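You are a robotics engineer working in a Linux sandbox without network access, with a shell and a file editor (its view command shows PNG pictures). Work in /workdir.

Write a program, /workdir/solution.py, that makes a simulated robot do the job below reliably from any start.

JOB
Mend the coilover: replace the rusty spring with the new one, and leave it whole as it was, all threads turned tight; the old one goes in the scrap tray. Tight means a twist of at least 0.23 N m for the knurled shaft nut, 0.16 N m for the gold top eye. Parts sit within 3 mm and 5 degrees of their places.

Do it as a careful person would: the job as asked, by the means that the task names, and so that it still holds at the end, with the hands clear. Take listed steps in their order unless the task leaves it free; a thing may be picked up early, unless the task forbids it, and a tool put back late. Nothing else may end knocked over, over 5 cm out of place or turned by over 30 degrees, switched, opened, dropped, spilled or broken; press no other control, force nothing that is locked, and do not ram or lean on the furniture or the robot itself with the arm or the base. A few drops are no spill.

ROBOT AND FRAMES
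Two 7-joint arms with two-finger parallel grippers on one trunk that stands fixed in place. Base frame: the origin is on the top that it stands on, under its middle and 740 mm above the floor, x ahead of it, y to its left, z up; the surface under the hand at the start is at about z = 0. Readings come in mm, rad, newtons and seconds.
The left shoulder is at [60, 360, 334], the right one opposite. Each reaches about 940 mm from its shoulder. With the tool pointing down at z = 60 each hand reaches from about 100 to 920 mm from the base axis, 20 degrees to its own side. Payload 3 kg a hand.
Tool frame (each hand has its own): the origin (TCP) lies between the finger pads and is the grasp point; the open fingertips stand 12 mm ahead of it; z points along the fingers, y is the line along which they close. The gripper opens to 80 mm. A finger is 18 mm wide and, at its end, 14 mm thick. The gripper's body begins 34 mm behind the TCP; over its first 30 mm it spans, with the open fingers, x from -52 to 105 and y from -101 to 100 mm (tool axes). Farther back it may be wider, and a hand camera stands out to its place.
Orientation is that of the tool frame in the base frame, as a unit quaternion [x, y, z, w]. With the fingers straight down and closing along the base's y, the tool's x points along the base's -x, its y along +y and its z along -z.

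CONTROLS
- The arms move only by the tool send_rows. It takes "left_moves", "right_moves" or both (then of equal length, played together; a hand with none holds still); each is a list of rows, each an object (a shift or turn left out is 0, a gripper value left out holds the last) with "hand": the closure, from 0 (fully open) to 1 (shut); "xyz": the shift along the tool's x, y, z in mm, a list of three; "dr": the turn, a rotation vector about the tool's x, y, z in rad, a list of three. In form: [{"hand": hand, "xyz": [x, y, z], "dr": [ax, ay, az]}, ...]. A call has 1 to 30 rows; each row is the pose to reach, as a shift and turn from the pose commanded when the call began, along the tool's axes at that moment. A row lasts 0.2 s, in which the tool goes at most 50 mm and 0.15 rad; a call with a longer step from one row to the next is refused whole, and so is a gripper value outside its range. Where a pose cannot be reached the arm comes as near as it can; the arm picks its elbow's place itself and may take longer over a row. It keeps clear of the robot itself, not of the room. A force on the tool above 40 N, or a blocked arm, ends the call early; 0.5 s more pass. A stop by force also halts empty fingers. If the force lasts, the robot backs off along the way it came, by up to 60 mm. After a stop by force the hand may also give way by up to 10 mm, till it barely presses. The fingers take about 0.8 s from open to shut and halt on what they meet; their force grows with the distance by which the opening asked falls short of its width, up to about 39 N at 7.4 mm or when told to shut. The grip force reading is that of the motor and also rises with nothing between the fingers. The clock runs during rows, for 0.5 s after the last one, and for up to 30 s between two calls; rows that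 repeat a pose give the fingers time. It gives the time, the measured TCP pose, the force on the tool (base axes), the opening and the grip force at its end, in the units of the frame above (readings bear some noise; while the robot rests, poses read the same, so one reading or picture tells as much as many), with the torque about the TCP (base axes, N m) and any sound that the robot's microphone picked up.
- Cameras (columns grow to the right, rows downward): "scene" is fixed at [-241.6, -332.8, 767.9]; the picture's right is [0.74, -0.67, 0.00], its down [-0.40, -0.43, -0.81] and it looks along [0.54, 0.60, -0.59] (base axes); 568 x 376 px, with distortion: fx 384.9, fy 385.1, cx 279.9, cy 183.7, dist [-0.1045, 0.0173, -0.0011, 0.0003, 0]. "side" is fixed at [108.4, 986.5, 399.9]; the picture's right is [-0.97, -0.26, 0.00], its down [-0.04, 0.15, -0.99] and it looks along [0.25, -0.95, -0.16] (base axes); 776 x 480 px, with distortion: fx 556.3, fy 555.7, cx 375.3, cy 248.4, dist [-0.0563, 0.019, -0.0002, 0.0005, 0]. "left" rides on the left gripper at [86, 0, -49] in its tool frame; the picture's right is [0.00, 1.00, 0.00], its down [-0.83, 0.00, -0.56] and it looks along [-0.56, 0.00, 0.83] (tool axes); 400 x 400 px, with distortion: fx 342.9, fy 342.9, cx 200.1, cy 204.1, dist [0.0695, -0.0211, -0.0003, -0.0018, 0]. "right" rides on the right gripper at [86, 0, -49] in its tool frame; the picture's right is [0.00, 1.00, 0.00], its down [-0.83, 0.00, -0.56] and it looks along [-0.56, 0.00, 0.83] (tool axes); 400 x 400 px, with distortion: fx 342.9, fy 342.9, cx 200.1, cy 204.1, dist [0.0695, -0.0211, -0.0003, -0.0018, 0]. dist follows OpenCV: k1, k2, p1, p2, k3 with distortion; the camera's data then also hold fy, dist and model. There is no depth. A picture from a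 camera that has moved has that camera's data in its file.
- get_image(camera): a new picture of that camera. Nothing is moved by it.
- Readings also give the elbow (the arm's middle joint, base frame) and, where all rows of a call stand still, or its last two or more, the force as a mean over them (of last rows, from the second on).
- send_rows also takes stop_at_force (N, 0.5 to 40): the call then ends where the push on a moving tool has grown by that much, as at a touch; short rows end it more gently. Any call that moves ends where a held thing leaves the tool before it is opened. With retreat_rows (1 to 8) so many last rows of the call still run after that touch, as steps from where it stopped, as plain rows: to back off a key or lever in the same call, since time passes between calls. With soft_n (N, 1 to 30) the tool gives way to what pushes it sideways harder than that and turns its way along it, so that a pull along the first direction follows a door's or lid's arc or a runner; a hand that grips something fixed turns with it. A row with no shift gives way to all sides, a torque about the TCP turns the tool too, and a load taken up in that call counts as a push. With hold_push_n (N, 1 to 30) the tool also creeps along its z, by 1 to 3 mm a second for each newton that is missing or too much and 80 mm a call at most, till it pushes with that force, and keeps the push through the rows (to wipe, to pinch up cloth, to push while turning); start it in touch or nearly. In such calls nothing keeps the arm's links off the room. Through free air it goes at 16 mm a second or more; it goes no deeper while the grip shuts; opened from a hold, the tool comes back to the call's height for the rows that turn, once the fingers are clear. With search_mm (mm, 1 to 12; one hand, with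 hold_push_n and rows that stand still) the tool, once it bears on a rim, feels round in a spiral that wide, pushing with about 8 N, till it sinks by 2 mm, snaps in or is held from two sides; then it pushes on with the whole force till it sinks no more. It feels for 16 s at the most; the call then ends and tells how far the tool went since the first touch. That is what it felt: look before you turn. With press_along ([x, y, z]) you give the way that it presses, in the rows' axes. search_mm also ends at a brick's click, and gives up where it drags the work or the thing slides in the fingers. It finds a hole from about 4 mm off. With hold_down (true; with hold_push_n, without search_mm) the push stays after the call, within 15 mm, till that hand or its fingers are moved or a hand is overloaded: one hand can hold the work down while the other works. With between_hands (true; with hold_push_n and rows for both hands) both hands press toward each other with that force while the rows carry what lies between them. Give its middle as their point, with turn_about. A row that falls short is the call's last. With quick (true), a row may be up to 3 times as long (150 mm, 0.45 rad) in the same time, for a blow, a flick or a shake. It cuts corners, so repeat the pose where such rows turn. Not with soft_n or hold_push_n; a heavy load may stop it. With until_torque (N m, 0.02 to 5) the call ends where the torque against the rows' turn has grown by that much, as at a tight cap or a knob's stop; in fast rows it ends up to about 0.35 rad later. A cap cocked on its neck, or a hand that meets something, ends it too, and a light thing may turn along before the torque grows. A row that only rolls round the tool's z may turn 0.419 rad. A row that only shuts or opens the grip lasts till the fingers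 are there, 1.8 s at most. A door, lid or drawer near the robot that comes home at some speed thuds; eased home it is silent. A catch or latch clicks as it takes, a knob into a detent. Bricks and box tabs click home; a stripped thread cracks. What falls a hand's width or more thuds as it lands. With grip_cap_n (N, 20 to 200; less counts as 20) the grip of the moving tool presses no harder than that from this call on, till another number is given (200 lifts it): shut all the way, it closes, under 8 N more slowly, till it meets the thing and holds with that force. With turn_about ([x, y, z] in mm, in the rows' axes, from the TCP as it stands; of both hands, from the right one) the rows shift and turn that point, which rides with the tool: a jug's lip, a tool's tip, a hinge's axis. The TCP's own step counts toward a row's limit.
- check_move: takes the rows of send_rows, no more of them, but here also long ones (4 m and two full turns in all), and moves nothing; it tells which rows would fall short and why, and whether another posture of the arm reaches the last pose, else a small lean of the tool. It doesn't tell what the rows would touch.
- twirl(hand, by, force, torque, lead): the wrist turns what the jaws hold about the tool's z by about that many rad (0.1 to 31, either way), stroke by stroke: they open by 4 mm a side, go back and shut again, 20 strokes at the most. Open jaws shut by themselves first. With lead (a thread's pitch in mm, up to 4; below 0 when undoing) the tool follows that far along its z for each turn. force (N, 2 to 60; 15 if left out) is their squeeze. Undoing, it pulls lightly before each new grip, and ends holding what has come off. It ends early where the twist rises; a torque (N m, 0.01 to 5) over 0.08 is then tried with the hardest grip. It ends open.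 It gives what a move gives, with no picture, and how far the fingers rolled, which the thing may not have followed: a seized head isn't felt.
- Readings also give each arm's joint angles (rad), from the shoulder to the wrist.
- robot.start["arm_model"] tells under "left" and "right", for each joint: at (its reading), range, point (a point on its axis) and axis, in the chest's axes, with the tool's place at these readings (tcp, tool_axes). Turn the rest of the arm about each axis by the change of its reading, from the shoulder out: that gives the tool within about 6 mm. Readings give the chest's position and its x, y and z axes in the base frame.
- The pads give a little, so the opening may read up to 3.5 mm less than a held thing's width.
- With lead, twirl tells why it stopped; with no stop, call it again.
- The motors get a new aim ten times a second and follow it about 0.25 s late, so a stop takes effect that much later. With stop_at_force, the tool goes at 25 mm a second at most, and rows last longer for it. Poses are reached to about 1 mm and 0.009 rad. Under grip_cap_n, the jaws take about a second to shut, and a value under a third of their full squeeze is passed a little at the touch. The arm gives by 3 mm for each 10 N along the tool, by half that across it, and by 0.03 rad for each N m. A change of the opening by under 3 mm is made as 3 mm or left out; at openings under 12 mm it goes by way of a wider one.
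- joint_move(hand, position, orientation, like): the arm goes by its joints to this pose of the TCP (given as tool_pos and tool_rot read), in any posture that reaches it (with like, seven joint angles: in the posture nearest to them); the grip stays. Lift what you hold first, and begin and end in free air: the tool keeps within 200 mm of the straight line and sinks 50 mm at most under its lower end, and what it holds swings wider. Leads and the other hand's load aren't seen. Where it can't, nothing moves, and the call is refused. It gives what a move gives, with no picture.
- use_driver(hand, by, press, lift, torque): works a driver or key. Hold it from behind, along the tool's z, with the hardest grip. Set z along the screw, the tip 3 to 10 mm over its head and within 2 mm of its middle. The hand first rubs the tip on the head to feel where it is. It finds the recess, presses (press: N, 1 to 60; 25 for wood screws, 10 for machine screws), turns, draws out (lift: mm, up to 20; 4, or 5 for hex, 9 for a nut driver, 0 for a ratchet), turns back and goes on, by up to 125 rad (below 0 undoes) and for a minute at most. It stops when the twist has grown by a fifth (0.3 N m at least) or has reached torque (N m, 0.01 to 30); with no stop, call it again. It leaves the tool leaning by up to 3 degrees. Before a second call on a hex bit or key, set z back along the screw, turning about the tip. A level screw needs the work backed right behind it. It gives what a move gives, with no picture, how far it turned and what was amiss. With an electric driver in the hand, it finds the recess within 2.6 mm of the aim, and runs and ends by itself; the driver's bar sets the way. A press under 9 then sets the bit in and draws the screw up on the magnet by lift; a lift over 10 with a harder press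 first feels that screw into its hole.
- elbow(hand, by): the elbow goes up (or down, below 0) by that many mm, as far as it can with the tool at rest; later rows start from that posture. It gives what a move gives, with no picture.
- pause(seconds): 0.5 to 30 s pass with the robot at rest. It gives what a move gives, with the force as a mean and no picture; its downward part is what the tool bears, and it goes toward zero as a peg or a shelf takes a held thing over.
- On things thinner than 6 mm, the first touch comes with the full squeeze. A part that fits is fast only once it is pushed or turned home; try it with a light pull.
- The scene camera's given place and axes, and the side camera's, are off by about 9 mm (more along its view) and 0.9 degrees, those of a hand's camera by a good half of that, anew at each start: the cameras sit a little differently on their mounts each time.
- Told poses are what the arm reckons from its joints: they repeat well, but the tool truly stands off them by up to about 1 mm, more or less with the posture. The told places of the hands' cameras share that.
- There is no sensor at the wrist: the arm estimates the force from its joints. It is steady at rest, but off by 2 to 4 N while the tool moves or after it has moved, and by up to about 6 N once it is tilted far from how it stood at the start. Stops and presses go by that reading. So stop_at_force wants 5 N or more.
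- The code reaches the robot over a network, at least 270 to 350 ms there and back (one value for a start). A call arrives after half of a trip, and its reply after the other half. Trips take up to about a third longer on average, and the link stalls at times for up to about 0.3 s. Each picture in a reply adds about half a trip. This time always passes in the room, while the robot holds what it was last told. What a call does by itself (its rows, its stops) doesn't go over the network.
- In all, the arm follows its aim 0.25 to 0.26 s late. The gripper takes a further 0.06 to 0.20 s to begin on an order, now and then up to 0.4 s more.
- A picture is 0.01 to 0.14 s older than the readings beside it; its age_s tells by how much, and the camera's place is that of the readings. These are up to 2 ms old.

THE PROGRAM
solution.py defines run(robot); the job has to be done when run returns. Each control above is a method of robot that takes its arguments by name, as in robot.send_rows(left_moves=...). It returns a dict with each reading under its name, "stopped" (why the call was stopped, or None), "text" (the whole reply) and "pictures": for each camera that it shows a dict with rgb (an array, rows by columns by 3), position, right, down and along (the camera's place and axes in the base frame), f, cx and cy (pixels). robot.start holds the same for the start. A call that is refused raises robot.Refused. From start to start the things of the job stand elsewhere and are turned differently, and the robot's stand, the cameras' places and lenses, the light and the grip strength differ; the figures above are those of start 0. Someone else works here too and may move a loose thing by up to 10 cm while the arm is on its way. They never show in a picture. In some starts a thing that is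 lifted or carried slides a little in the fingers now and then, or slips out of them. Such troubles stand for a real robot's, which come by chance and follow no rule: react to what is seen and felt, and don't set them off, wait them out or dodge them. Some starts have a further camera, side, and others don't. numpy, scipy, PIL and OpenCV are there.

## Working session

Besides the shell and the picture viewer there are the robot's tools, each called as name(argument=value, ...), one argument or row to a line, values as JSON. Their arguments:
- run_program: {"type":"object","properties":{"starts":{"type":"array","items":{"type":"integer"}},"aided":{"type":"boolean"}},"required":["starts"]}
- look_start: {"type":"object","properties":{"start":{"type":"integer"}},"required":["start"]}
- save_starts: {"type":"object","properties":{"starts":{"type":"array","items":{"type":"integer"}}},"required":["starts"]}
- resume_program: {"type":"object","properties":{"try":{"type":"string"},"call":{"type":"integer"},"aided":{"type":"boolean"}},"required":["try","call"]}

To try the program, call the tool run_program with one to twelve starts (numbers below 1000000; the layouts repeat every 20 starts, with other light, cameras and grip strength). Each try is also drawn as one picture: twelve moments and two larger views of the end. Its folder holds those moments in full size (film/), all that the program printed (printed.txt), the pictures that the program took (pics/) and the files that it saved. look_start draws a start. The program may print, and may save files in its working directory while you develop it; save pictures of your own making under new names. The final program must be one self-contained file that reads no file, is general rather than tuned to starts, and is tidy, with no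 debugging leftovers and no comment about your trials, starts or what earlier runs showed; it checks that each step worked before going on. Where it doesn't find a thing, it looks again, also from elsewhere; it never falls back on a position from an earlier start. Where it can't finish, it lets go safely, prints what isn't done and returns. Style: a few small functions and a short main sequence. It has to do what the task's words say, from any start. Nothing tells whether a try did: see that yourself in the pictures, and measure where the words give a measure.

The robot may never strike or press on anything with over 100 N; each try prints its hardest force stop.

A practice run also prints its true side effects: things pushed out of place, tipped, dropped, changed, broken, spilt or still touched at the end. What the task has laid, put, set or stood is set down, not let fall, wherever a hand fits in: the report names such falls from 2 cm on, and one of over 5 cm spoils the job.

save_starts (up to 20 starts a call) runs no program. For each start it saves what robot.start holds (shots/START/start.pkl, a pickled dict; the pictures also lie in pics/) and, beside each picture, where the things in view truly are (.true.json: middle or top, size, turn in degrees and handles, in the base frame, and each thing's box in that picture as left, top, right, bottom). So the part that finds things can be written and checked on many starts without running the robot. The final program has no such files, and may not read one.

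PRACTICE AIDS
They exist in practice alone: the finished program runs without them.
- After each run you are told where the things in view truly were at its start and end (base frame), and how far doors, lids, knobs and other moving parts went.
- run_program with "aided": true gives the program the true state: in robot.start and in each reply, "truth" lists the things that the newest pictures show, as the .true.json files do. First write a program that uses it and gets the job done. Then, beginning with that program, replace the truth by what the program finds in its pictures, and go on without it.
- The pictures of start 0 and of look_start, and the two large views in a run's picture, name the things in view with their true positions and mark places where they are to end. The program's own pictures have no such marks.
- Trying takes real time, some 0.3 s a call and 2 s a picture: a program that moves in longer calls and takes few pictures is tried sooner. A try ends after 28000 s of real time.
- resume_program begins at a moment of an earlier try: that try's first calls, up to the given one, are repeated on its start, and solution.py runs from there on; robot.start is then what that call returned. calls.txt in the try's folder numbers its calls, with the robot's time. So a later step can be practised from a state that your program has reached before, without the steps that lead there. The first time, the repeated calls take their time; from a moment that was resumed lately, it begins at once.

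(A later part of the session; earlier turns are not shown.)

View /workdir/runs/075_start519/film.png

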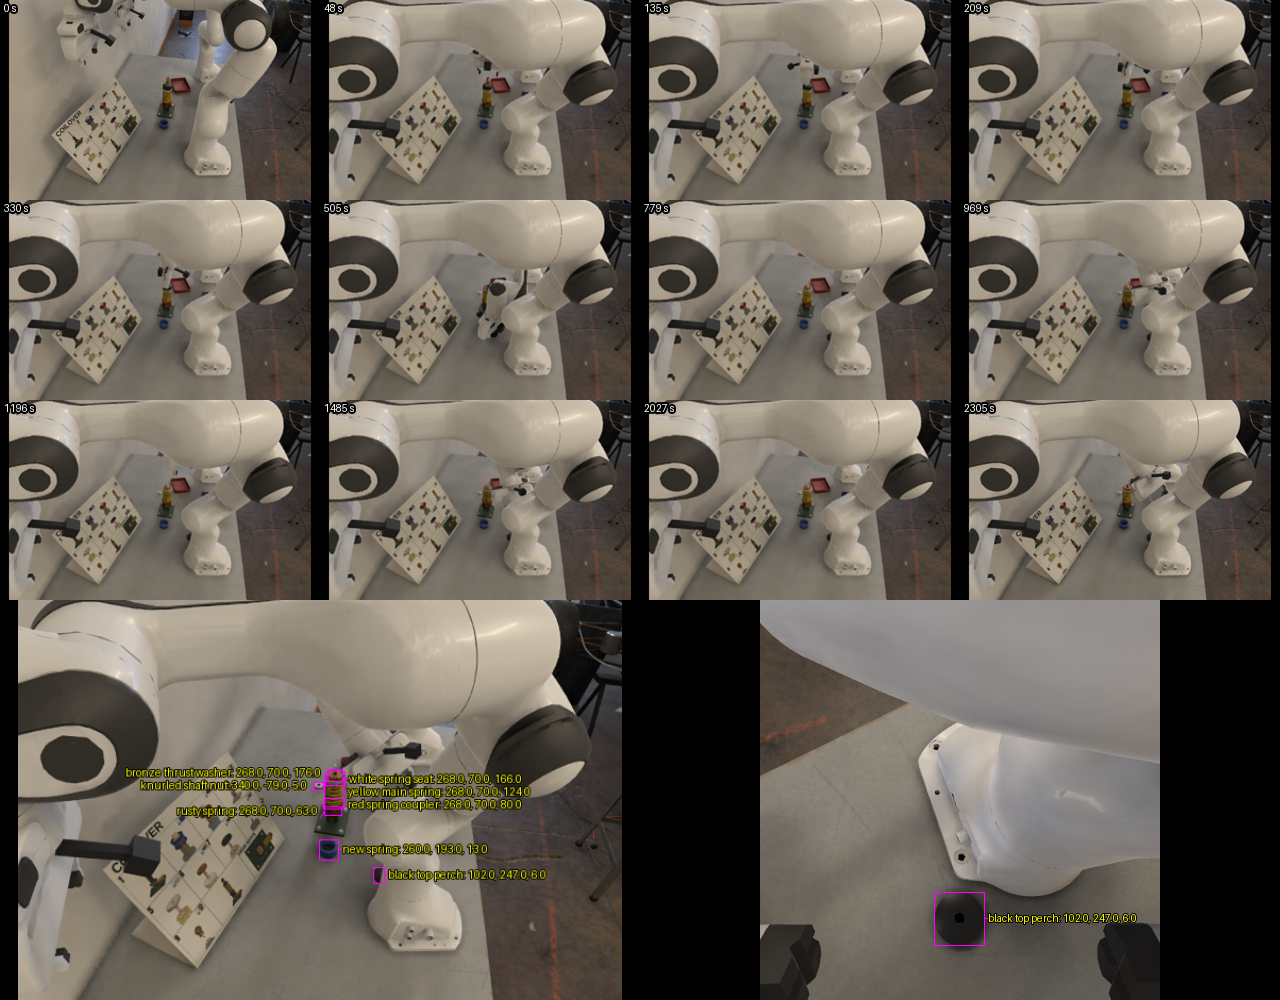

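```bash
cd /workdir; cat src/d_bench.py src/e_job.py
```

```text
def good_grips(part, pose):
    """Grips that leave the part level: the tool axes, and the tool's tilt for setting it down."""
    if level(pose):
        across_flats = [frame(heading_of(pose.rot[:, 0]) + turn) for turn in (0, 180)]
        return [(rot, 0) for rot in (across_flats if part is EYE else frames(0))]
    heading, tilt = heading_of(pose.rot[:, 2]), tilt_of(pose.rot[:, 2])
    tip = tilt - 180 if tilt > 135 else tilt
    grips = [(frame(heading + turn, lean), lean + way * share * tip) for share in (1, 0.9, 0.8)
             for lean in (0, 20, -15, 35, -25, -30, 50, 60) for turn, way in ((0, 1), (180, -1))]
    return [grip for grip in grips if grip[1] < 85]


def any_grips(part, pose):
    """Grips that move the part as it lies."""
    heading = heading_of(pose.rot[:, 0 if level(pose) else 2]) if part is EYE or not level(pose) else 270
    turns = sorted(range(-180, 180, 15), key=lambda turn: (turn % 90 > 0, abs(turn)))
    grips = [(frame(heading + turn, tilt), tilt) for tilt in (0, 20, 30, 40, 50, 60, -25) for turn in turns]
    return [grip for grip in grips if width_of(part, pose, grip[0]) < opening_for(part) - 6]


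def can_set_down(part, pose, rot, tilt):
    """Whether the hand, with that grip and at that tilt, stays off the table until the part is on it."""
    put_rot = frame(0, tilt)
    return put_point(part, pose, Carry(None, rot, 0 * UP, put_rot))[0][2] + LEEWAY >= lowest(put_rot, CORNERS)


def turning_grips():
    """Grips for a disc that is upside down on the damper: set down past its edge, it tips right way up."""
    return [(frame(yaw, tilt), tilt + 122) for tilt in (-62, -70) for yaw in (265, 250, 280, 235, 295, 220, 205)]


class Bench:
    """What stands where on the table, and where there is room."""

    def __init__(self, right, left, axis, tray, leaflet, wall):
        self.right, self.left = right, left
        self.axis, self.wall, self.side_error = axis, wall, np.zeros(3)
        self.furnish(tray, leaflet)
        self.tower = self.tower_side = self.damper_side = self.side_room = None
        self.lain = []  # where fallen parts were taken from: carrying one back there would gain nothing
        self.poses = {part: set_down(part, self.damper_spot(part), attitude(270))
                      for part in (EYE, NUT, PERCH, WASHER, SEAT, MAIN, COUPLER, RUSTY)}

    def furnish(self, tray, leaflet):
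        """Notes where the tray and the leaflet stand, and with that the tall things, as posts."""
        board = [(*place(leaflet, [u, v, 0])[:2], 14, min(265, 2 * u))
                 for u in (10, 30, 50, 70, 90, 115, 145, 180) for v in np.linspace(-205, 205, 21)]
        wall = wall_at(self.wall - 8 if self.wall else max(board)[0] + 8)
        self.tray, self.leaflet = tray, leaflet
        self.right.fixtures = self.left.fixtures = board + [wall, (*self.axis[:2], 6, SHAFT_TOP)]

    def damper_spot(self, part):
        """Where the part's foot goes on the damper; from the side, things are seen a little off their places."""
        return self.axis + self.side_error * (part in TOWER) + part.level * UP

    def tower_spot(self, part):
        below, height = TOWER[part]
        return np.r_[(self.poses[below].middle if below else self.tower)[:2], height]

    def on_damper(self, pose):
        return apart(pose.middle, self.axis) < 12 and pose.middle[2] > 50

    def on_tower(self, part, pose):
        shift = pose.middle - set_down(part, self.tower_spot(part), pose.rot).middle
        return upright(pose) and apart(shift, (0, 0)) < 12 and abs(shift[2]) < 5

    def stacked(self, part, pose):
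        """Whether the part is at or over one of its own places in a stack."""
        spots = [self.damper_spot(part)] + ([self.tower_spot(part)] if part in TOWER else [])
        return any(apart(pose.middle, spot) < 20 and pose.middle[2] > spot[2] for spot in spots)

    def in_tray(self, part, pose):
        reach = [extent(part, pose.rot, axis) for axis in self.tray.rot.T]
        return (abs((pose.middle - self.tray.middle) @ self.tray.rot) + reach < (73, 58, 62)).all()

    def supports(self, without):
        """What a part may rest on, as posts: the damper's plate and its bolts, the tray's floor and the other parts."""
        posts = [(*(self.axis[:2] + (dx, dy)), 25, 8) for dx in (-22, 22) for dy in (-38, 0, 38)]
        posts += [(*(self.axis[:2] + (dx, dy)), 8, 14) for dx in (-33, 33) for dy in (-48, 48)]
        posts += [(*place(self.tray, [u, v, 0])[:2], 35, 4) for u in (-40, 0, 40) for v in (-24, 24)]
        return posts + [(*pose.middle[:2], np.hypot(part.radius, 0 if level(pose) else part.height / 2),
                         top_of(part, pose)[2]) for part, pose in self.poses.items() if part is not without]

    def surface(self, part, grid):
        """The grid's points at the height of what the part would rest on there."""
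        x, y, radius, height = np.array(self.supports(part)).T
        return np.c_[grid[:, :2], ((np.hypot(grid[:, :1] - x, grid[:, 1:2] - y) < radius) * height).max(axis=1)]

    def posts(self, without=None, floor=0):
        """Everything in the way above that floor, as posts."""
        x, y, _ = self.axis
        damper = [(x, y, 16, 130), (x, y, 30, 50)] + [(x, y - dy, 15, 42) for dy in (40, 55, 72)]
        rim = [(*place(self.tray, [u, v, 0])[:2], 6, 28)
               for u in np.linspace(-67, 67, 12) for v in np.linspace(-52, 52, 10) if abs(u) > 66 or abs(v) > 51]
        posts = np.array([POLE] + ARM_BASES + damper + rim + self.right.fixtures + self.supports(without))
        return posts[posts[:, 3] > floor + 4.5 * (floor > 2)]

    def spots(self, *places):
        """Spots of the table in front of the robot, the nearest to the damper and those places first."""
        spots = lattice((360, -40, 0), (200, 340, 0), 20)
        return sorted(spots, key=lambda spot: sum(apart(spot, place) for place in (self.axis, *places)))

    def side_poses(self, spot, rot):
        """The lowest poses in which the right hand takes a ring on that spot from the side, and looks at it."""
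        return [(point(MAIN, set_down(MAIN, spot, np.eye(3)), rot), rot) for point in (grasp_point, look_point)]

    def open_side(self, spot, posts, gaps, sides):
        """The first of these tool axes for side work on the spot that leaves one of these gaps, or None."""
        return next((rot for gap, rot in product(gaps, sides)
                     if all(self.right.has_room(*pose, 80, posts, gap) for pose in self.side_poses(spot, rot))), None)

    def room_taken(self, spot, rot):
        """The balls of the right arm at side work on the spot."""
        return np.vstack([self.right.balls(pos, rot, 80, self.right.postures(pos, rot)[1])
                          for pos, _ in self.side_poses(spot, rot)])

    def plan_tower(self):
        """Picks the side to work from at the damper, and a spot for the tower that is open from a side and above."""
        posts = self.posts(NEW)
        around = [post for post in posts if apart(post, self.axis) > 75]
        self.damper_side = self.open_side(self.axis, around, (12, 4, -6, -18), SIDES + FRONTS)
        if self.damper_side is None:
            raise GiveUp('the springs cannot be reached from the side')
        at_damper = self.room_taken(self.axis, self.damper_side)
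        for gap, spare, spot in product((20, 12, 4), (125, 0), self.spots()):
            if (apart(spot, self.poses[NEW].middle) >= spare and apart(spot, self.tray.middle) > 105 + gap
                    and clearance([(*spot[:2], 0, 60)], posts) > 0
                    and clearance(at_damper, [(*spot[:2], 28, 115)]) > gap
                    and any(self.right.has_room(spot + 95 * UP, rot, 80, posts, gap) for rot in frames(0))):
                self.tower, self.tower_side = spot, self.open_side(spot, posts, [gap], SIDES)
                if self.tower_side is not None:
                    self.side_room = np.vstack([at_damper, self.room_taken(spot, self.tower_side)])
                    return
        raise GiveUp('there is no room to stand the main spring')

    def is_free(self, part, spot, posts, gap):
        """Whether the part can wait on that spot of the table without being in the way."""
        reach = max(part.radius, part.height / 2)
        fallen = [pose.middle for other, pose in self.poses.items() if other is not part and not level(pose)]
        if clearance([(*spot[:2], 0, reach + 15)], posts) <= gap or any(apart(spot, at) < 140 for at in fallen):
            return False
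        return part is MAIN or (apart(spot, self.tower) > reach + 55 + gap
                                and clearance(self.side_room, [(*spot[:2], reach, part.height)]) > min(gap, 15))

    def at_hand(self, part, pose, posts, gap):
        """Whether the right arm has a good grip for the part there."""
        return any(self.right.can_grip(part, pose, rot, posts, gap)
                   for rot, tilt in good_grips(part, pose) if can_set_down(part, pose, rot, tilt))

    def viewpoints(self, part, pose, goal):
        """Poses of the right hand from which its camera sees the part, the nearest first."""
        if part in TOWER and (self.on_damper(pose) or (goal != 'tray' and self.on_tower(part, pose))):
            rot = self.damper_side if self.on_damper(pose) else self.tower_side
            return [(look_point(part, pose, rot) + rise * UP, rot) for rise in (0, 70)]
        if self.on_damper(pose):
            return [(look_point(part, pose, rot), rot) for rot in (frame(180), frame(360))]
        posts, top = self.posts(part), top_of(part, pose)
        backs = (70, 220, 0) if part is MAIN else (0, 90, 220)
        ways = [(look_point(part, pose, rot) - back * rot @ SIGHT, rot)
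                for back, rot in chain(product(backs, frames(0, 20, 35)), product((220, 400), frames(-20)))]
        return ((pos, rot) for pos, rot in ways if pos[0] > 40 and in_sight(pos + rot @ CAMERA, top, posts)
                and self.right.has_room(pos, rot, 80, posts, ROOMY))

    def grips(self, part, pose, arm, gap):
        """Ways for the arm to take the part with that gap, the best first: tool axes and tilt for setting it down."""
        if self.on_damper(pose) and not upside_down(pose):
            return [(top_grip(part), 0)]
        posts = self.posts(part, foot_of(part, pose))
        grips = turning_grips() if self.on_damper(pose) else good_grips(part, pose)
        if gap < ROOMY and not self.on_damper(pose):
            grips += any_grips(part, pose)
        return ((rot, tilt) for rot, tilt in grips if arm.can_grip(part, pose, rot, posts, gap))

    def fits(self, part, pose, carry, posts, gap):
        """Whether the hand has room at the end of the carry."""
        pos, _ = put_point(part, pose, carry)
        return carry.arm.has_room(pos + LEEWAY * UP, carry.put_rot, opening_for(part), posts, gap)

    def carry_on(self, part, pose, goal, arm, rot, tilt, least_gap):
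        """A carry with that grip to the part's goal, or to the tower on the way there, or None."""
        if goal == 'table' or not level(pose) or self.on_damper(pose) or arm is self.left:
            return None
        if part not in TOWER:
            square = any(np.allclose(rot, good) for good, _ in good_grips(part, pose))
            spot = self.damper_spot(part) + STEP * (part is SEAT and upside_down(pose)) * UP
            return Carry(arm, rot, spot, top_grip(part)) if square else None
        spots = place(self.tray, TRAY_SPOTS) if goal == 'tray' else [self.tower_spot(part) - self.side_error]
        posts = self.posts(part, spots[0][2])
        carries = [Carry(arm, rot, spot, put_rot) for spot in spots for put_rot in frames(tilt)]
        return next((carry for gap in (ROOMY, 7, least_gap) for carry in carries
                     if self.fits(part, pose, carry, posts, gap)), None)

    def carry_aside(self, part, pose, arm, rot, tilt):
        """A carry with that grip to a free spot where the right arm can take the part again, or None."""
        if not can_set_down(part, pose, rot, tilt):
            return None
        posts, choice = self.posts(part), frames(tilt)
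        spots = [spot for spot in [self.tower] * (part is MAIN) + self.spots(pose.middle)
                 if (arm is self.right or spot[1] > -200) and all(apart(spot, at) > 60 for at in self.lain)]
        for gap in (20, 12, 4):
            for spot in (spot for spot in spots if self.is_free(part, spot, posts, gap)):
                for carry in (Carry(arm, rot, spot, put_rot) for put_rot in choice):
                    settled = set_down(part, spot, levelled(part, put_point(part, pose, carry)[1].rot, 60))
                    if self.fits(part, pose, carry, posts, gap) and self.at_hand(part, settled, posts, max(gap, 10)):
                        return carry
        return None

    def plan(self, part, pose, goal, gaps=(ROOMY, 7, 1)):
        """The next carry with one of these gaps: towards the part's goal, or else to a better place; or None."""
        if part in TOWER and self.on_damper(pose):
            return Carry(self.right, self.damper_side, self.tower_spot(part), self.tower_side)
        if part in TOWER and goal == 'damper' and self.on_tower(part, pose):
            return Carry(self.right, self.tower_side, self.damper_spot(part), self.damper_side)
        ways = [(arm, gap) for arm, gap in product((self.right, self.left), gaps) if arm is self.right or gap < ROOMY]
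        onward = (self.carry_on(part, pose, goal, arm, *grip, min(gap, 3))
                  for arm, gap in ways for grip in self.grips(part, pose, arm, gap))
        aside = (self.carry_aside(part, pose, arm, *grip)
                 for arm, gap in ways for grip in self.grips(part, pose, arm, gap))
        return next(filter(None, chain(onward, aside)), None)

    def drag(self, part, pose):
        """Arm, pose and shift for a fingertip on the part's top to draw it to where there is more room; or None."""
        posts, top = self.posts(part, foot_of(part, pose)), top_of(part, pose)
        shift = max((50 * attitude(heading)[:, 0] for heading in range(0, 360, 15)),
                    key=lambda shift: sum(clearance([(*(top + k * shift)[:2], 0, 0)], posts) for k in (0.3, 0.6, 1)))
        for gap, arm, rot in product((ROOMY, 3), (self.right, self.left), frames(0, 20, 35, 50, -35, 60)):
            pos = top - 0.2 * shift - rot @ FINGERTIPS[np.argmin(FINGERTIPS @ rot[2])]
            if all(arm.has_room(at, rot, 0, posts, gap) for at in (pos, pos + shift)):
                return arm, pos, rot, shift
        return None

    def covered(self, part):
        """Whether another part stands on that one."""
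        middle = self.poses[part].middle
        return any(apart(pose.middle, middle) < 15 and pose.middle[2] > middle[2] + 4 for pose in self.poses.values())

    def neighbours(self, part):
        """The loose parts round that one, the topmost first; each only if nothing stands on it by then."""
        near = [other for other, pose in self.poses.items() if other is not part and not self.on_damper(pose)
< truncated lines 242-287 >
...{self.part.name} does not come off')

    def start(self):
        self.arm.roll(np.pi / 2, self.part.pitch)
        if self.lifts():
            raise Retry('the thread did not catch')

    def run_down(self):
        """Turns the started part to just short of its seat."""
        undone = (self.part.turns - 0.25) * 2 * np.pi
        while undone > 0.41:
            self.regrip(360, undone)
            angle = min(np.pi, undone - 0.4)
            if self.arm.roll(angle, self.part.pitch, until_torque=0.7):
                raise Retry('the thread binds before its end')
            undone -= angle

    def tighten(self, steps):
        """Turns on, by so many steps at most, until the part stands and pries the jaws open with twist to spare."""
        arm, widths, twists = self.arm, [], []
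        for _ in range(steps):
            arm.roll(0.07)
            widths.append(arm.width)
            twists.append(arm.read('moment')[2])
            pried = widths[-1] - min(widths)
            if pried > self.part.pry and np.ptp(twists) > self.part.twist + 0.15:
                return
            if pried > 4:
                break
        raise Retry('it does not come tight')


class Job:
    """The steps of the repair."""

    def __init__(self, robot):
        self.right, self.left = Arm(robot, 'right'), Arm(robot, 'left')
        self.arm, self.bench = self.right, None
        self.tight, self.seen, self.setbacks = set(), set(), 0

    def use(self, arm):
        """Sends the other arm out of the way."""
        (self.left if arm is self.right else self.right).rest()
        self.arm = arm

    def overviews(self):
        """Sets of pictures of the whole table from high above, each from other places."""
        for x, tilt, outwards in ((280, 22, 0), (400, 8, 0), (220, 10, 90), (320, 10, 45)):
            self.use(self.right)
            views = []
            for y in (-230, 0, 230):
                self.right.reach(np.array([x, y, 480.]), frame(180 + outwards * (y > 0), tilt))
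                views.append(self.right.view())
            yield views

    def sight(self, *searches):
        """The poses of things that stand on the table, from the first overview that shows them all."""
        for views in self.overviews():
            fits = [fit_fixture(views, *search) for search in searches]
            if min(map(score_of, fits)) > FAIR_FIT:
                return [fit.pose for fit in fits]
        raise GiveUp('the things of the job are not all in sight')

    def survey(self):
        """Finds damper, tray, leaflet, new spring and wall, and plans where to work."""
        plate, = self.sight(PLATE)
        axis = self.calibrate(plate.middle)
        tray, leaflet, spring = self.sight(TRAY, LEAFLET, SPARE)
        self.right.reach(np.array([400, -230, 480.]), frame(180))
        self.bench = Bench(self.right, self.left, axis, tray, leaflet, wall_in(self.right.view()))
        self.bench.poses[NEW] = spring
        self.bench.plan_tower()

    def resurvey(self):
        """Looks for the tray and the leaflet again: a falling part or the hand may have knocked them."""
        with suppress(GiveUp):
            self.bench.furnish(*self.sight(TRAY, LEAFLET))

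    def calibrate(self, axis):
        """Looks at the perch from all round, near and far: that gives the camera mount's error and the axis."""
        def misses(guess):
            for view in views:
                view.mount(guess[:6])
            errors = [view.local(np.r_[guess[6:], height]) - point for view, point in zip(views, seen)]
            across_sight = [error - 0.95 * point * (error @ point) / (point @ point)
                            for error, point in zip(errors, seen)]
            return np.r_[np.ravel(across_sight), guess[:3] / 15, guess[3:6] / 0.03]

        arm, views, shape, height = self.right, [], shape_of(PERCH), PERCH.level + PERCH.height / 2
        for yaw, x, y, z in ((300, -70, 0, 470), (180, 0, 45, 340), (180, 0, 0, 270), (360, 0, 0, 270),
                             (360, 0, -45, 340), (270, -25, -35, 285), (270, -25, 35, 285), (270, 20, 0, 270),
                             (270, 0, 0, 270), (270, -110, 0, 470)):
            with suppress(Retry):
                arm.reach(axis + z * UP - frame(yaw) @ [x, y, 0], frame(yaw))
                views.append(arm.view())
        for span in ((24, 24, 9), (3, 3, 3)):
            starts = [best_of([view], shape, lattice(axis + height * UP, span, 3), np.eye(3), 2) for view in views]
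            seen = [view.local(refine([view], shape, start.pose, (1.5, 1.5, 2), (0, 0, 0)).pose.middle)
                    for view, start in zip(views, starts)]
            best = least_squares(misses, np.r_[np.zeros(6), axis[:2]], loss='soft_l1', f_scale=0.4).x
            residue, axis = np.median(abs(misses(best))), np.r_[best[6:], 0]
        if residue > 1:
            raise GiveUp('the top of the coilover cannot be made out')
        arm.camera_error = best[:6]
        return axis

    def look(self, part, guess, goal):
        """Takes two close pictures, far apart, of where the part is guessed to be; after a setback from elsewhere."""
        ways = list(islice(self.bench.viewpoints(part, guess, goal), 20))
        if not ways:
            return None
        cameras = np.array([pos + rot @ CAMERA for pos, rot in ways])
        first = 7 * self.setbacks % len(ways)
        self.use(self.right)
        views = []
        for index in (first, np.linalg.norm(cameras - cameras[first], axis=1).argmax()):
            self.right.reach(*ways[index], touch=15 if self.setbacks else None)  # a fallen part may be in the way
            views.append(self.right.view())
        fit = locate(views, part, guess, self.bench)
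        least = SURE_FIT if part is MAIN else GOOD_FIT  # the damper has parts of the main spring's colour
        return fit.pose if fit.score > least else None

    def guesses(self, part):
        """Where the part was last known to be, and then wherever something like it shows on the table."""
        yield self.bench.poses[part]
        self.seen.clear()
        self.resurvey()
        tried = []
        for views in self.overviews():
            fits = resting_fits(views, part, self.bench, lattice(TABLE, ROLLING_SPAN, 7))
            fresh = [fit for fit in fits if all(apart(fit.pose.middle, spot) > 15 for spot in tried)]
            for fit in distinct(fresh, 3, 45):
                tried.append(fit.pose.middle)
                yield fit.pose

    def find(self, part, goal):
        for guess in self.guesses(part):
            for _ in range(3):
                pose = self.look(part, guess, goal)
                if not pose:
                    break
                if np.linalg.norm(pose.middle - guess.middle) < 15:
                    self.bench.poses[part] = pose
                    return pose
                guess = pose
        raise GiveUp(f'the {part.name} cannot be found')

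    def arrived(self, part, pose, goal):
        bench = self.bench
        if goal == 'damper':
            miss = pose.middle - set_down(part, bench.damper_spot(part), pose.rot).middle
            return upright(pose) and np.linalg.norm(miss) < 3.5 and (not part.pitch or part in self.tight)
        if goal == 'tower':
            return bench.on_tower(part, pose)
        if goal == 'table':
            return level(pose) and bench.is_free(part, pose.middle, bench.posts(part), -8)
        if apart(pose.middle, bench.tray.middle) < 70:
            bench.tray, = self.sight(TRAY)
        return bench.in_tray(part, pose)

    def bring(self, part, goal):
        """Gets the part to the 'damper', the 'tower', the 'tray' or the 'table', and sees it there."""
        below = TOWER[part][0] if part in TOWER and goal in ('tower', 'damper') else None
        for _ in range(30):
            try:
                if self.setbacks > 1:
                    self.resurvey()
                pose = self.find(part, goal)
                if self.arrived(part, pose, goal):
                    self.setbacks = 0
                    return self.seen.add(part)
                if below and below not in self.seen and apart(pose.middle, self.bench.tower) > 40:
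                    self.bring(below, 'tower')
                elif not self.advance(part, pose, goal):
                    self.free(part)
            except Retry as trouble:
                print(f'{part.name}: {trouble}')
                self.seen.clear()
                self.setbacks += 1
                self.let_go()
        raise GiveUp(f'the {part.name} did not get to the {goal}')

    def advance(self, part, pose, goal, *gaps):
        """Makes the next carry towards the goal; tells whether there was one to make."""
        carry = self.bench.plan(part, pose, goal, *gaps)
        if carry:
            self.carry(part, pose, carry)
        return bool(carry)

    def set_aside(self, part, *gaps):
        return self.advance(part, self.find(part, 'table'), 'table', *gaps)

    def draw_out(self, part):
        """Rolls or drags the part a little way with the shut fingers; tells whether they could get to it."""
        drag = self.bench.drag(part, self.bench.poses[part])
        if drag:
            arm, pos, rot, shift = drag
            self.use(arm)
            arm.close()
            arm.reach(pos, rot, 70)
            arm.lower(pos[2] - 6, 15)
            arm.press([{}] * 5 + arm.rows_to(arm.pos + shift, arm.rot, 8))
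            arm.move(arm.pos + 70 * UP)
            arm.open()
        return bool(drag)

    def free(self, part):
        """Gets out a part that is hemmed in: moves its neighbours, eases the fingers in beside it or draws it out."""
        self.seen.clear()
        self.setbacks += 1
        by_base = clearance([(*self.bench.poses[part].middle, 0)], ARM_BASES) < 60
        gaps = (-2, -7, -14, -20) if by_base else (-2, -7)  # low down, a base is slimmer than its post
        if not (any(self.set_aside(other) and self.set_aside(part) for other in self.bench.neighbours(part))
                or (self.setbacks % 3 and self.set_aside(part, gaps)) or self.draw_out(part)):
            self.right.shunned, self.left.shunned = [], []
            raise Retry('there is no way to take it from where it lies')

    def carry(self, part, pose, carry):
        """Takes the part and sets it down; if that cannot be done, it goes back to where it was."""
        bench, arm = self.bench, carry.arm
        if bench.on_damper(pose) and part not in TOWER:
            pose = Pose(np.r_[bench.axis[:2], pose.middle[2]], pose.rot)
        elif bench.on_damper(pose) and part is COUPLER and not bench.side_error.any():
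            bench.side_error = (pose.middle - bench.axis) * (1 - UP)
        elif not level(pose):
            bench.lain.append(pose.middle)
        self.use(arm)
        self.pick(part, pose, carry.rot)
        pos, end = put_point(part, pose, carry)
        threading = part.pitch and bench.on_damper(end) and not upside_down(end)
        try:
            self.put(part, end, pos, carry.put_rot)
            if threading:
                Thread(arm, bench, part).start()
        except Retry:
            if arm.holding:
                self.put(part, pose, grasp_point(part, pose, carry.rot), carry.rot)
                if threading and part is NUT and self.setbacks % 2:  # of its like ends, one takes the thread
                    bench.poses[part] = Pose(pose.middle, pose.rot * [1, -1, -1])
            elif apart(arm.pos, end.middle) < apart(arm.pos, pose.middle):
                bench.poses[part] = end
            raise
        bench.poses[part] = set_down(part, carry.spot, levelled(part, end.rot, 60))
        if threading:
            Thread(arm, bench, part).run_down()
            Thread(arm, bench, part).tighten(10 + self.setbacks if part is EYE else 36)  # the eye has to end square
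            self.tight.add(part)
        arm.open(opening_for(part))

    def pick(self, part, pose, rot):
        """Grips the part and lifts it clear, off its thread and the shaft if it is on the damper."""
        arm, grasp = self.arm, grasp_point(part, pose, rot)
        arm.open(opening_for(part))
        arm.reach(grasp, rot, max(70, SHAFT_TOP - grasp[2]) if self.setbacks else 70)
        if not arm.lower(grasp[2] + 2, 0.5):
            arm.fail(grasp, rot, 'something is in the way of the fingers')
        arm.close()
        width = width_of(part, pose, rot)
        least = width if level(pose) and part is not EYE else min(width, 14)  # it may turn a narrower side to the jaws
        if not least - 5.5 < arm.width < width + 3.5:
            arm.fail(grasp, rot, 'the fingers did not get it squarely')
        self.tight.discard(part)
        if self.bench.on_damper(pose):
            if part.pitch and not upside_down(pose):
                Thread(arm, self.bench, part).undo()
            arm.move(np.r_[arm.pos[:2], grasp[2] + SHAFT_TOP + 16 + part.height / 2 - pose.middle[2]], step=6)
        elif part is MAIN and clearance([(*place(pose, [0, 0, -40]), 15)], arm.fixtures) < 0:  # under the leaflet
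            arm.move(arm.pos + 45 * pose.rot[:, 2] + 4 * UP, step=6)

    def put(self, part, end, pos, rot):
        """Brings the held part down on its place, over the shaft if that is on the damper."""
        arm, mounting = self.arm, self.bench.on_damper(end)
        hang = pos[2] - foot_of(part, end)
        height = max(TRAVEL_HEIGHT, SHAFT_TOP + 20 + hang)
        arm.rise(height)
        arm.reach(pos, rot, SHAFT_TOP + 12 + hang - pos[2] if mounting else 30, height)
        if not arm.holding:
            raise Retry('it slipped out of the fingers')
        seated = max(pos[2] + mounting * part.pitch * part.turns, lowest(rot, CORNERS) + 1)
        if (not arm.lower(seated, 2.5) or part is NUT) and mounting and part.bore:
            arm.press([{}] * 3, 5 if part in DISCS else 8, search_mm=5)  # a disc slides far: it is to land softly
            arm.lower(seated, 2.5)
        if arm.pos[2] > seated + 7:
            raise Retry('it does not go down to its place')

    def let_go(self):
        """Sets down whatever the hand still holds, and draws the hand up."""
        with suppress(Retry):
            if self.arm.holding:
                self.arm.lower(0, 0)
        self.arm.open()
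        self.arm.send([dict(xyz=list(self.arm.rot.T @ (rise * UP))) for rise in (15, 30, 45, 60)])


def run(robot):
    job = Job(robot)
    try:
        job.survey()
        for part in (NEW, EYE, NUT, PERCH, WASHER, SEAT):
            job.bring(part, 'table')
        for part in (MAIN, COUPLER, RUSTY):
            job.bring(part, 'tower')
        job.bring(RUSTY, 'tray')
        for part in (NEW, COUPLER, MAIN, SEAT, WASHER, PERCH, NUT, EYE):
            job.bring(part, 'damper')
        print('The coilover is mended.')
    except (GiveUp, robot.Refused) as reason:
        print(f'Not done: {reason}.')
    finally:
        job.let_go()
```

```bash
cd /workdir; diff -r src_v7l src; grep -n -i "short\|clear of\|itself" runs/075_start519/calls.txt | head -5; sed -n '315,330p' runs/075_start519/calls.txt | cut -c1-220
```

```text
diff -r src_v7l/a_parts.py src/a_parts.py
46a47
> POLE, ARM_BASES = (0, 0, 42, 900), [(60, 360, 98, 450), (60, -360, 98, 450)]  # as posts: x, y, radius, height
98,99c99,103
<     """Tool axes for a part on the damper, from above; the twelve-sided discs are held by their flats."""
<     return frame(270 if part.pitch else 285)
---
>     """Tool axes for a part on the damper, from above.
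> 
>     The twelve-sided discs are held by their flats. A thread is started a degree early, as it is tightened past that.
>     """
>     return frame(271 if part.pitch else 285)
diff -r src_v7l/d_bench.py src/d_bench.py
94d93
<         robot = [(0, 0, 42, 900), (60, 360, 98, 450), (60, -360, 98, 450)]
98c97
<         posts = np.array(robot + damper + rim + self.right.fixtures + self.supports(without))
---
>         posts = np.array([POLE] + ARM_BASES + damper + rim + self.right.fixtures + self.supports(without))
diff -r src_v7l/e_job.py src/e_job.py
252a253,254
>         by_base = clearance([(*self.bench.poses[part].middle, 0)], ARM_BASES) < 60
>         gaps = (-2, -7, -14, -20) if by_base else (-2, -7)  # low down, a base is slimmer than its post
254c256
<                 or (self.setbacks % 3 and self.set_aside(part, (-2, -7))) or self.draw_out(part)):
---
>                 or (self.setbacks % 3 and self.set_aside(part, gaps)) or self.draw_out(part)):
315 596.9 s get_image
316 598.4 s send_rows
317 600.9 s send_rows
318 601.2 s get_image
319 605.7 s send_rows
320 607.0 s send_rows
321 611.7 s joint_move
322 613.6 s send_rows
323 616.9 s send_rows
324 618.0 s send_rows
325 619.0 s send_rows
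326 620.1 s send_rows
327 621.4 s send_rows
328 623.1 s send_rows
329 624.8 s send_rows
330 627.2 s joint_move
```

```bash
cd /workdir; cp src_v7l/d_bench.py src_v7l/e_job.py src/; sed -i '/^POLE, ARM_BASES = /d' src/a_parts.py; diff -r src_v7l src; ./build.sh; python3 -m pyflakes solution.py 2>&1 | head; grep -c "truth\|log.txt" solution.py; wc -l solution.py; cp solution.py solution_v7m.py; cp -r src src_v7m; ls runs | grep -o "start[0-9]*" | sed 's/start//' | sort -nu | tail -12 | tr '\n' ' '
```

```text
diff -r src_v7l/a_parts.py src/a_parts.py
98,99c98,102
<     """Tool axes for a part on the damper, from above; the twelve-sided discs are held by their flats."""
<     return frame(270 if part.pitch else 285)
---
>     """Tool axes for a part on the damper, from above.
> 
>     The twelve-sided discs are held by their flats. A thread is started a degree early, as it is tightened past that.
>     """
>     return frame(271 if part.pitch else 285)
python3.13: No module named pyflakes
0
1270 solution.py
516 517 518 519 520 521 522 523 526 528 529 534 
```

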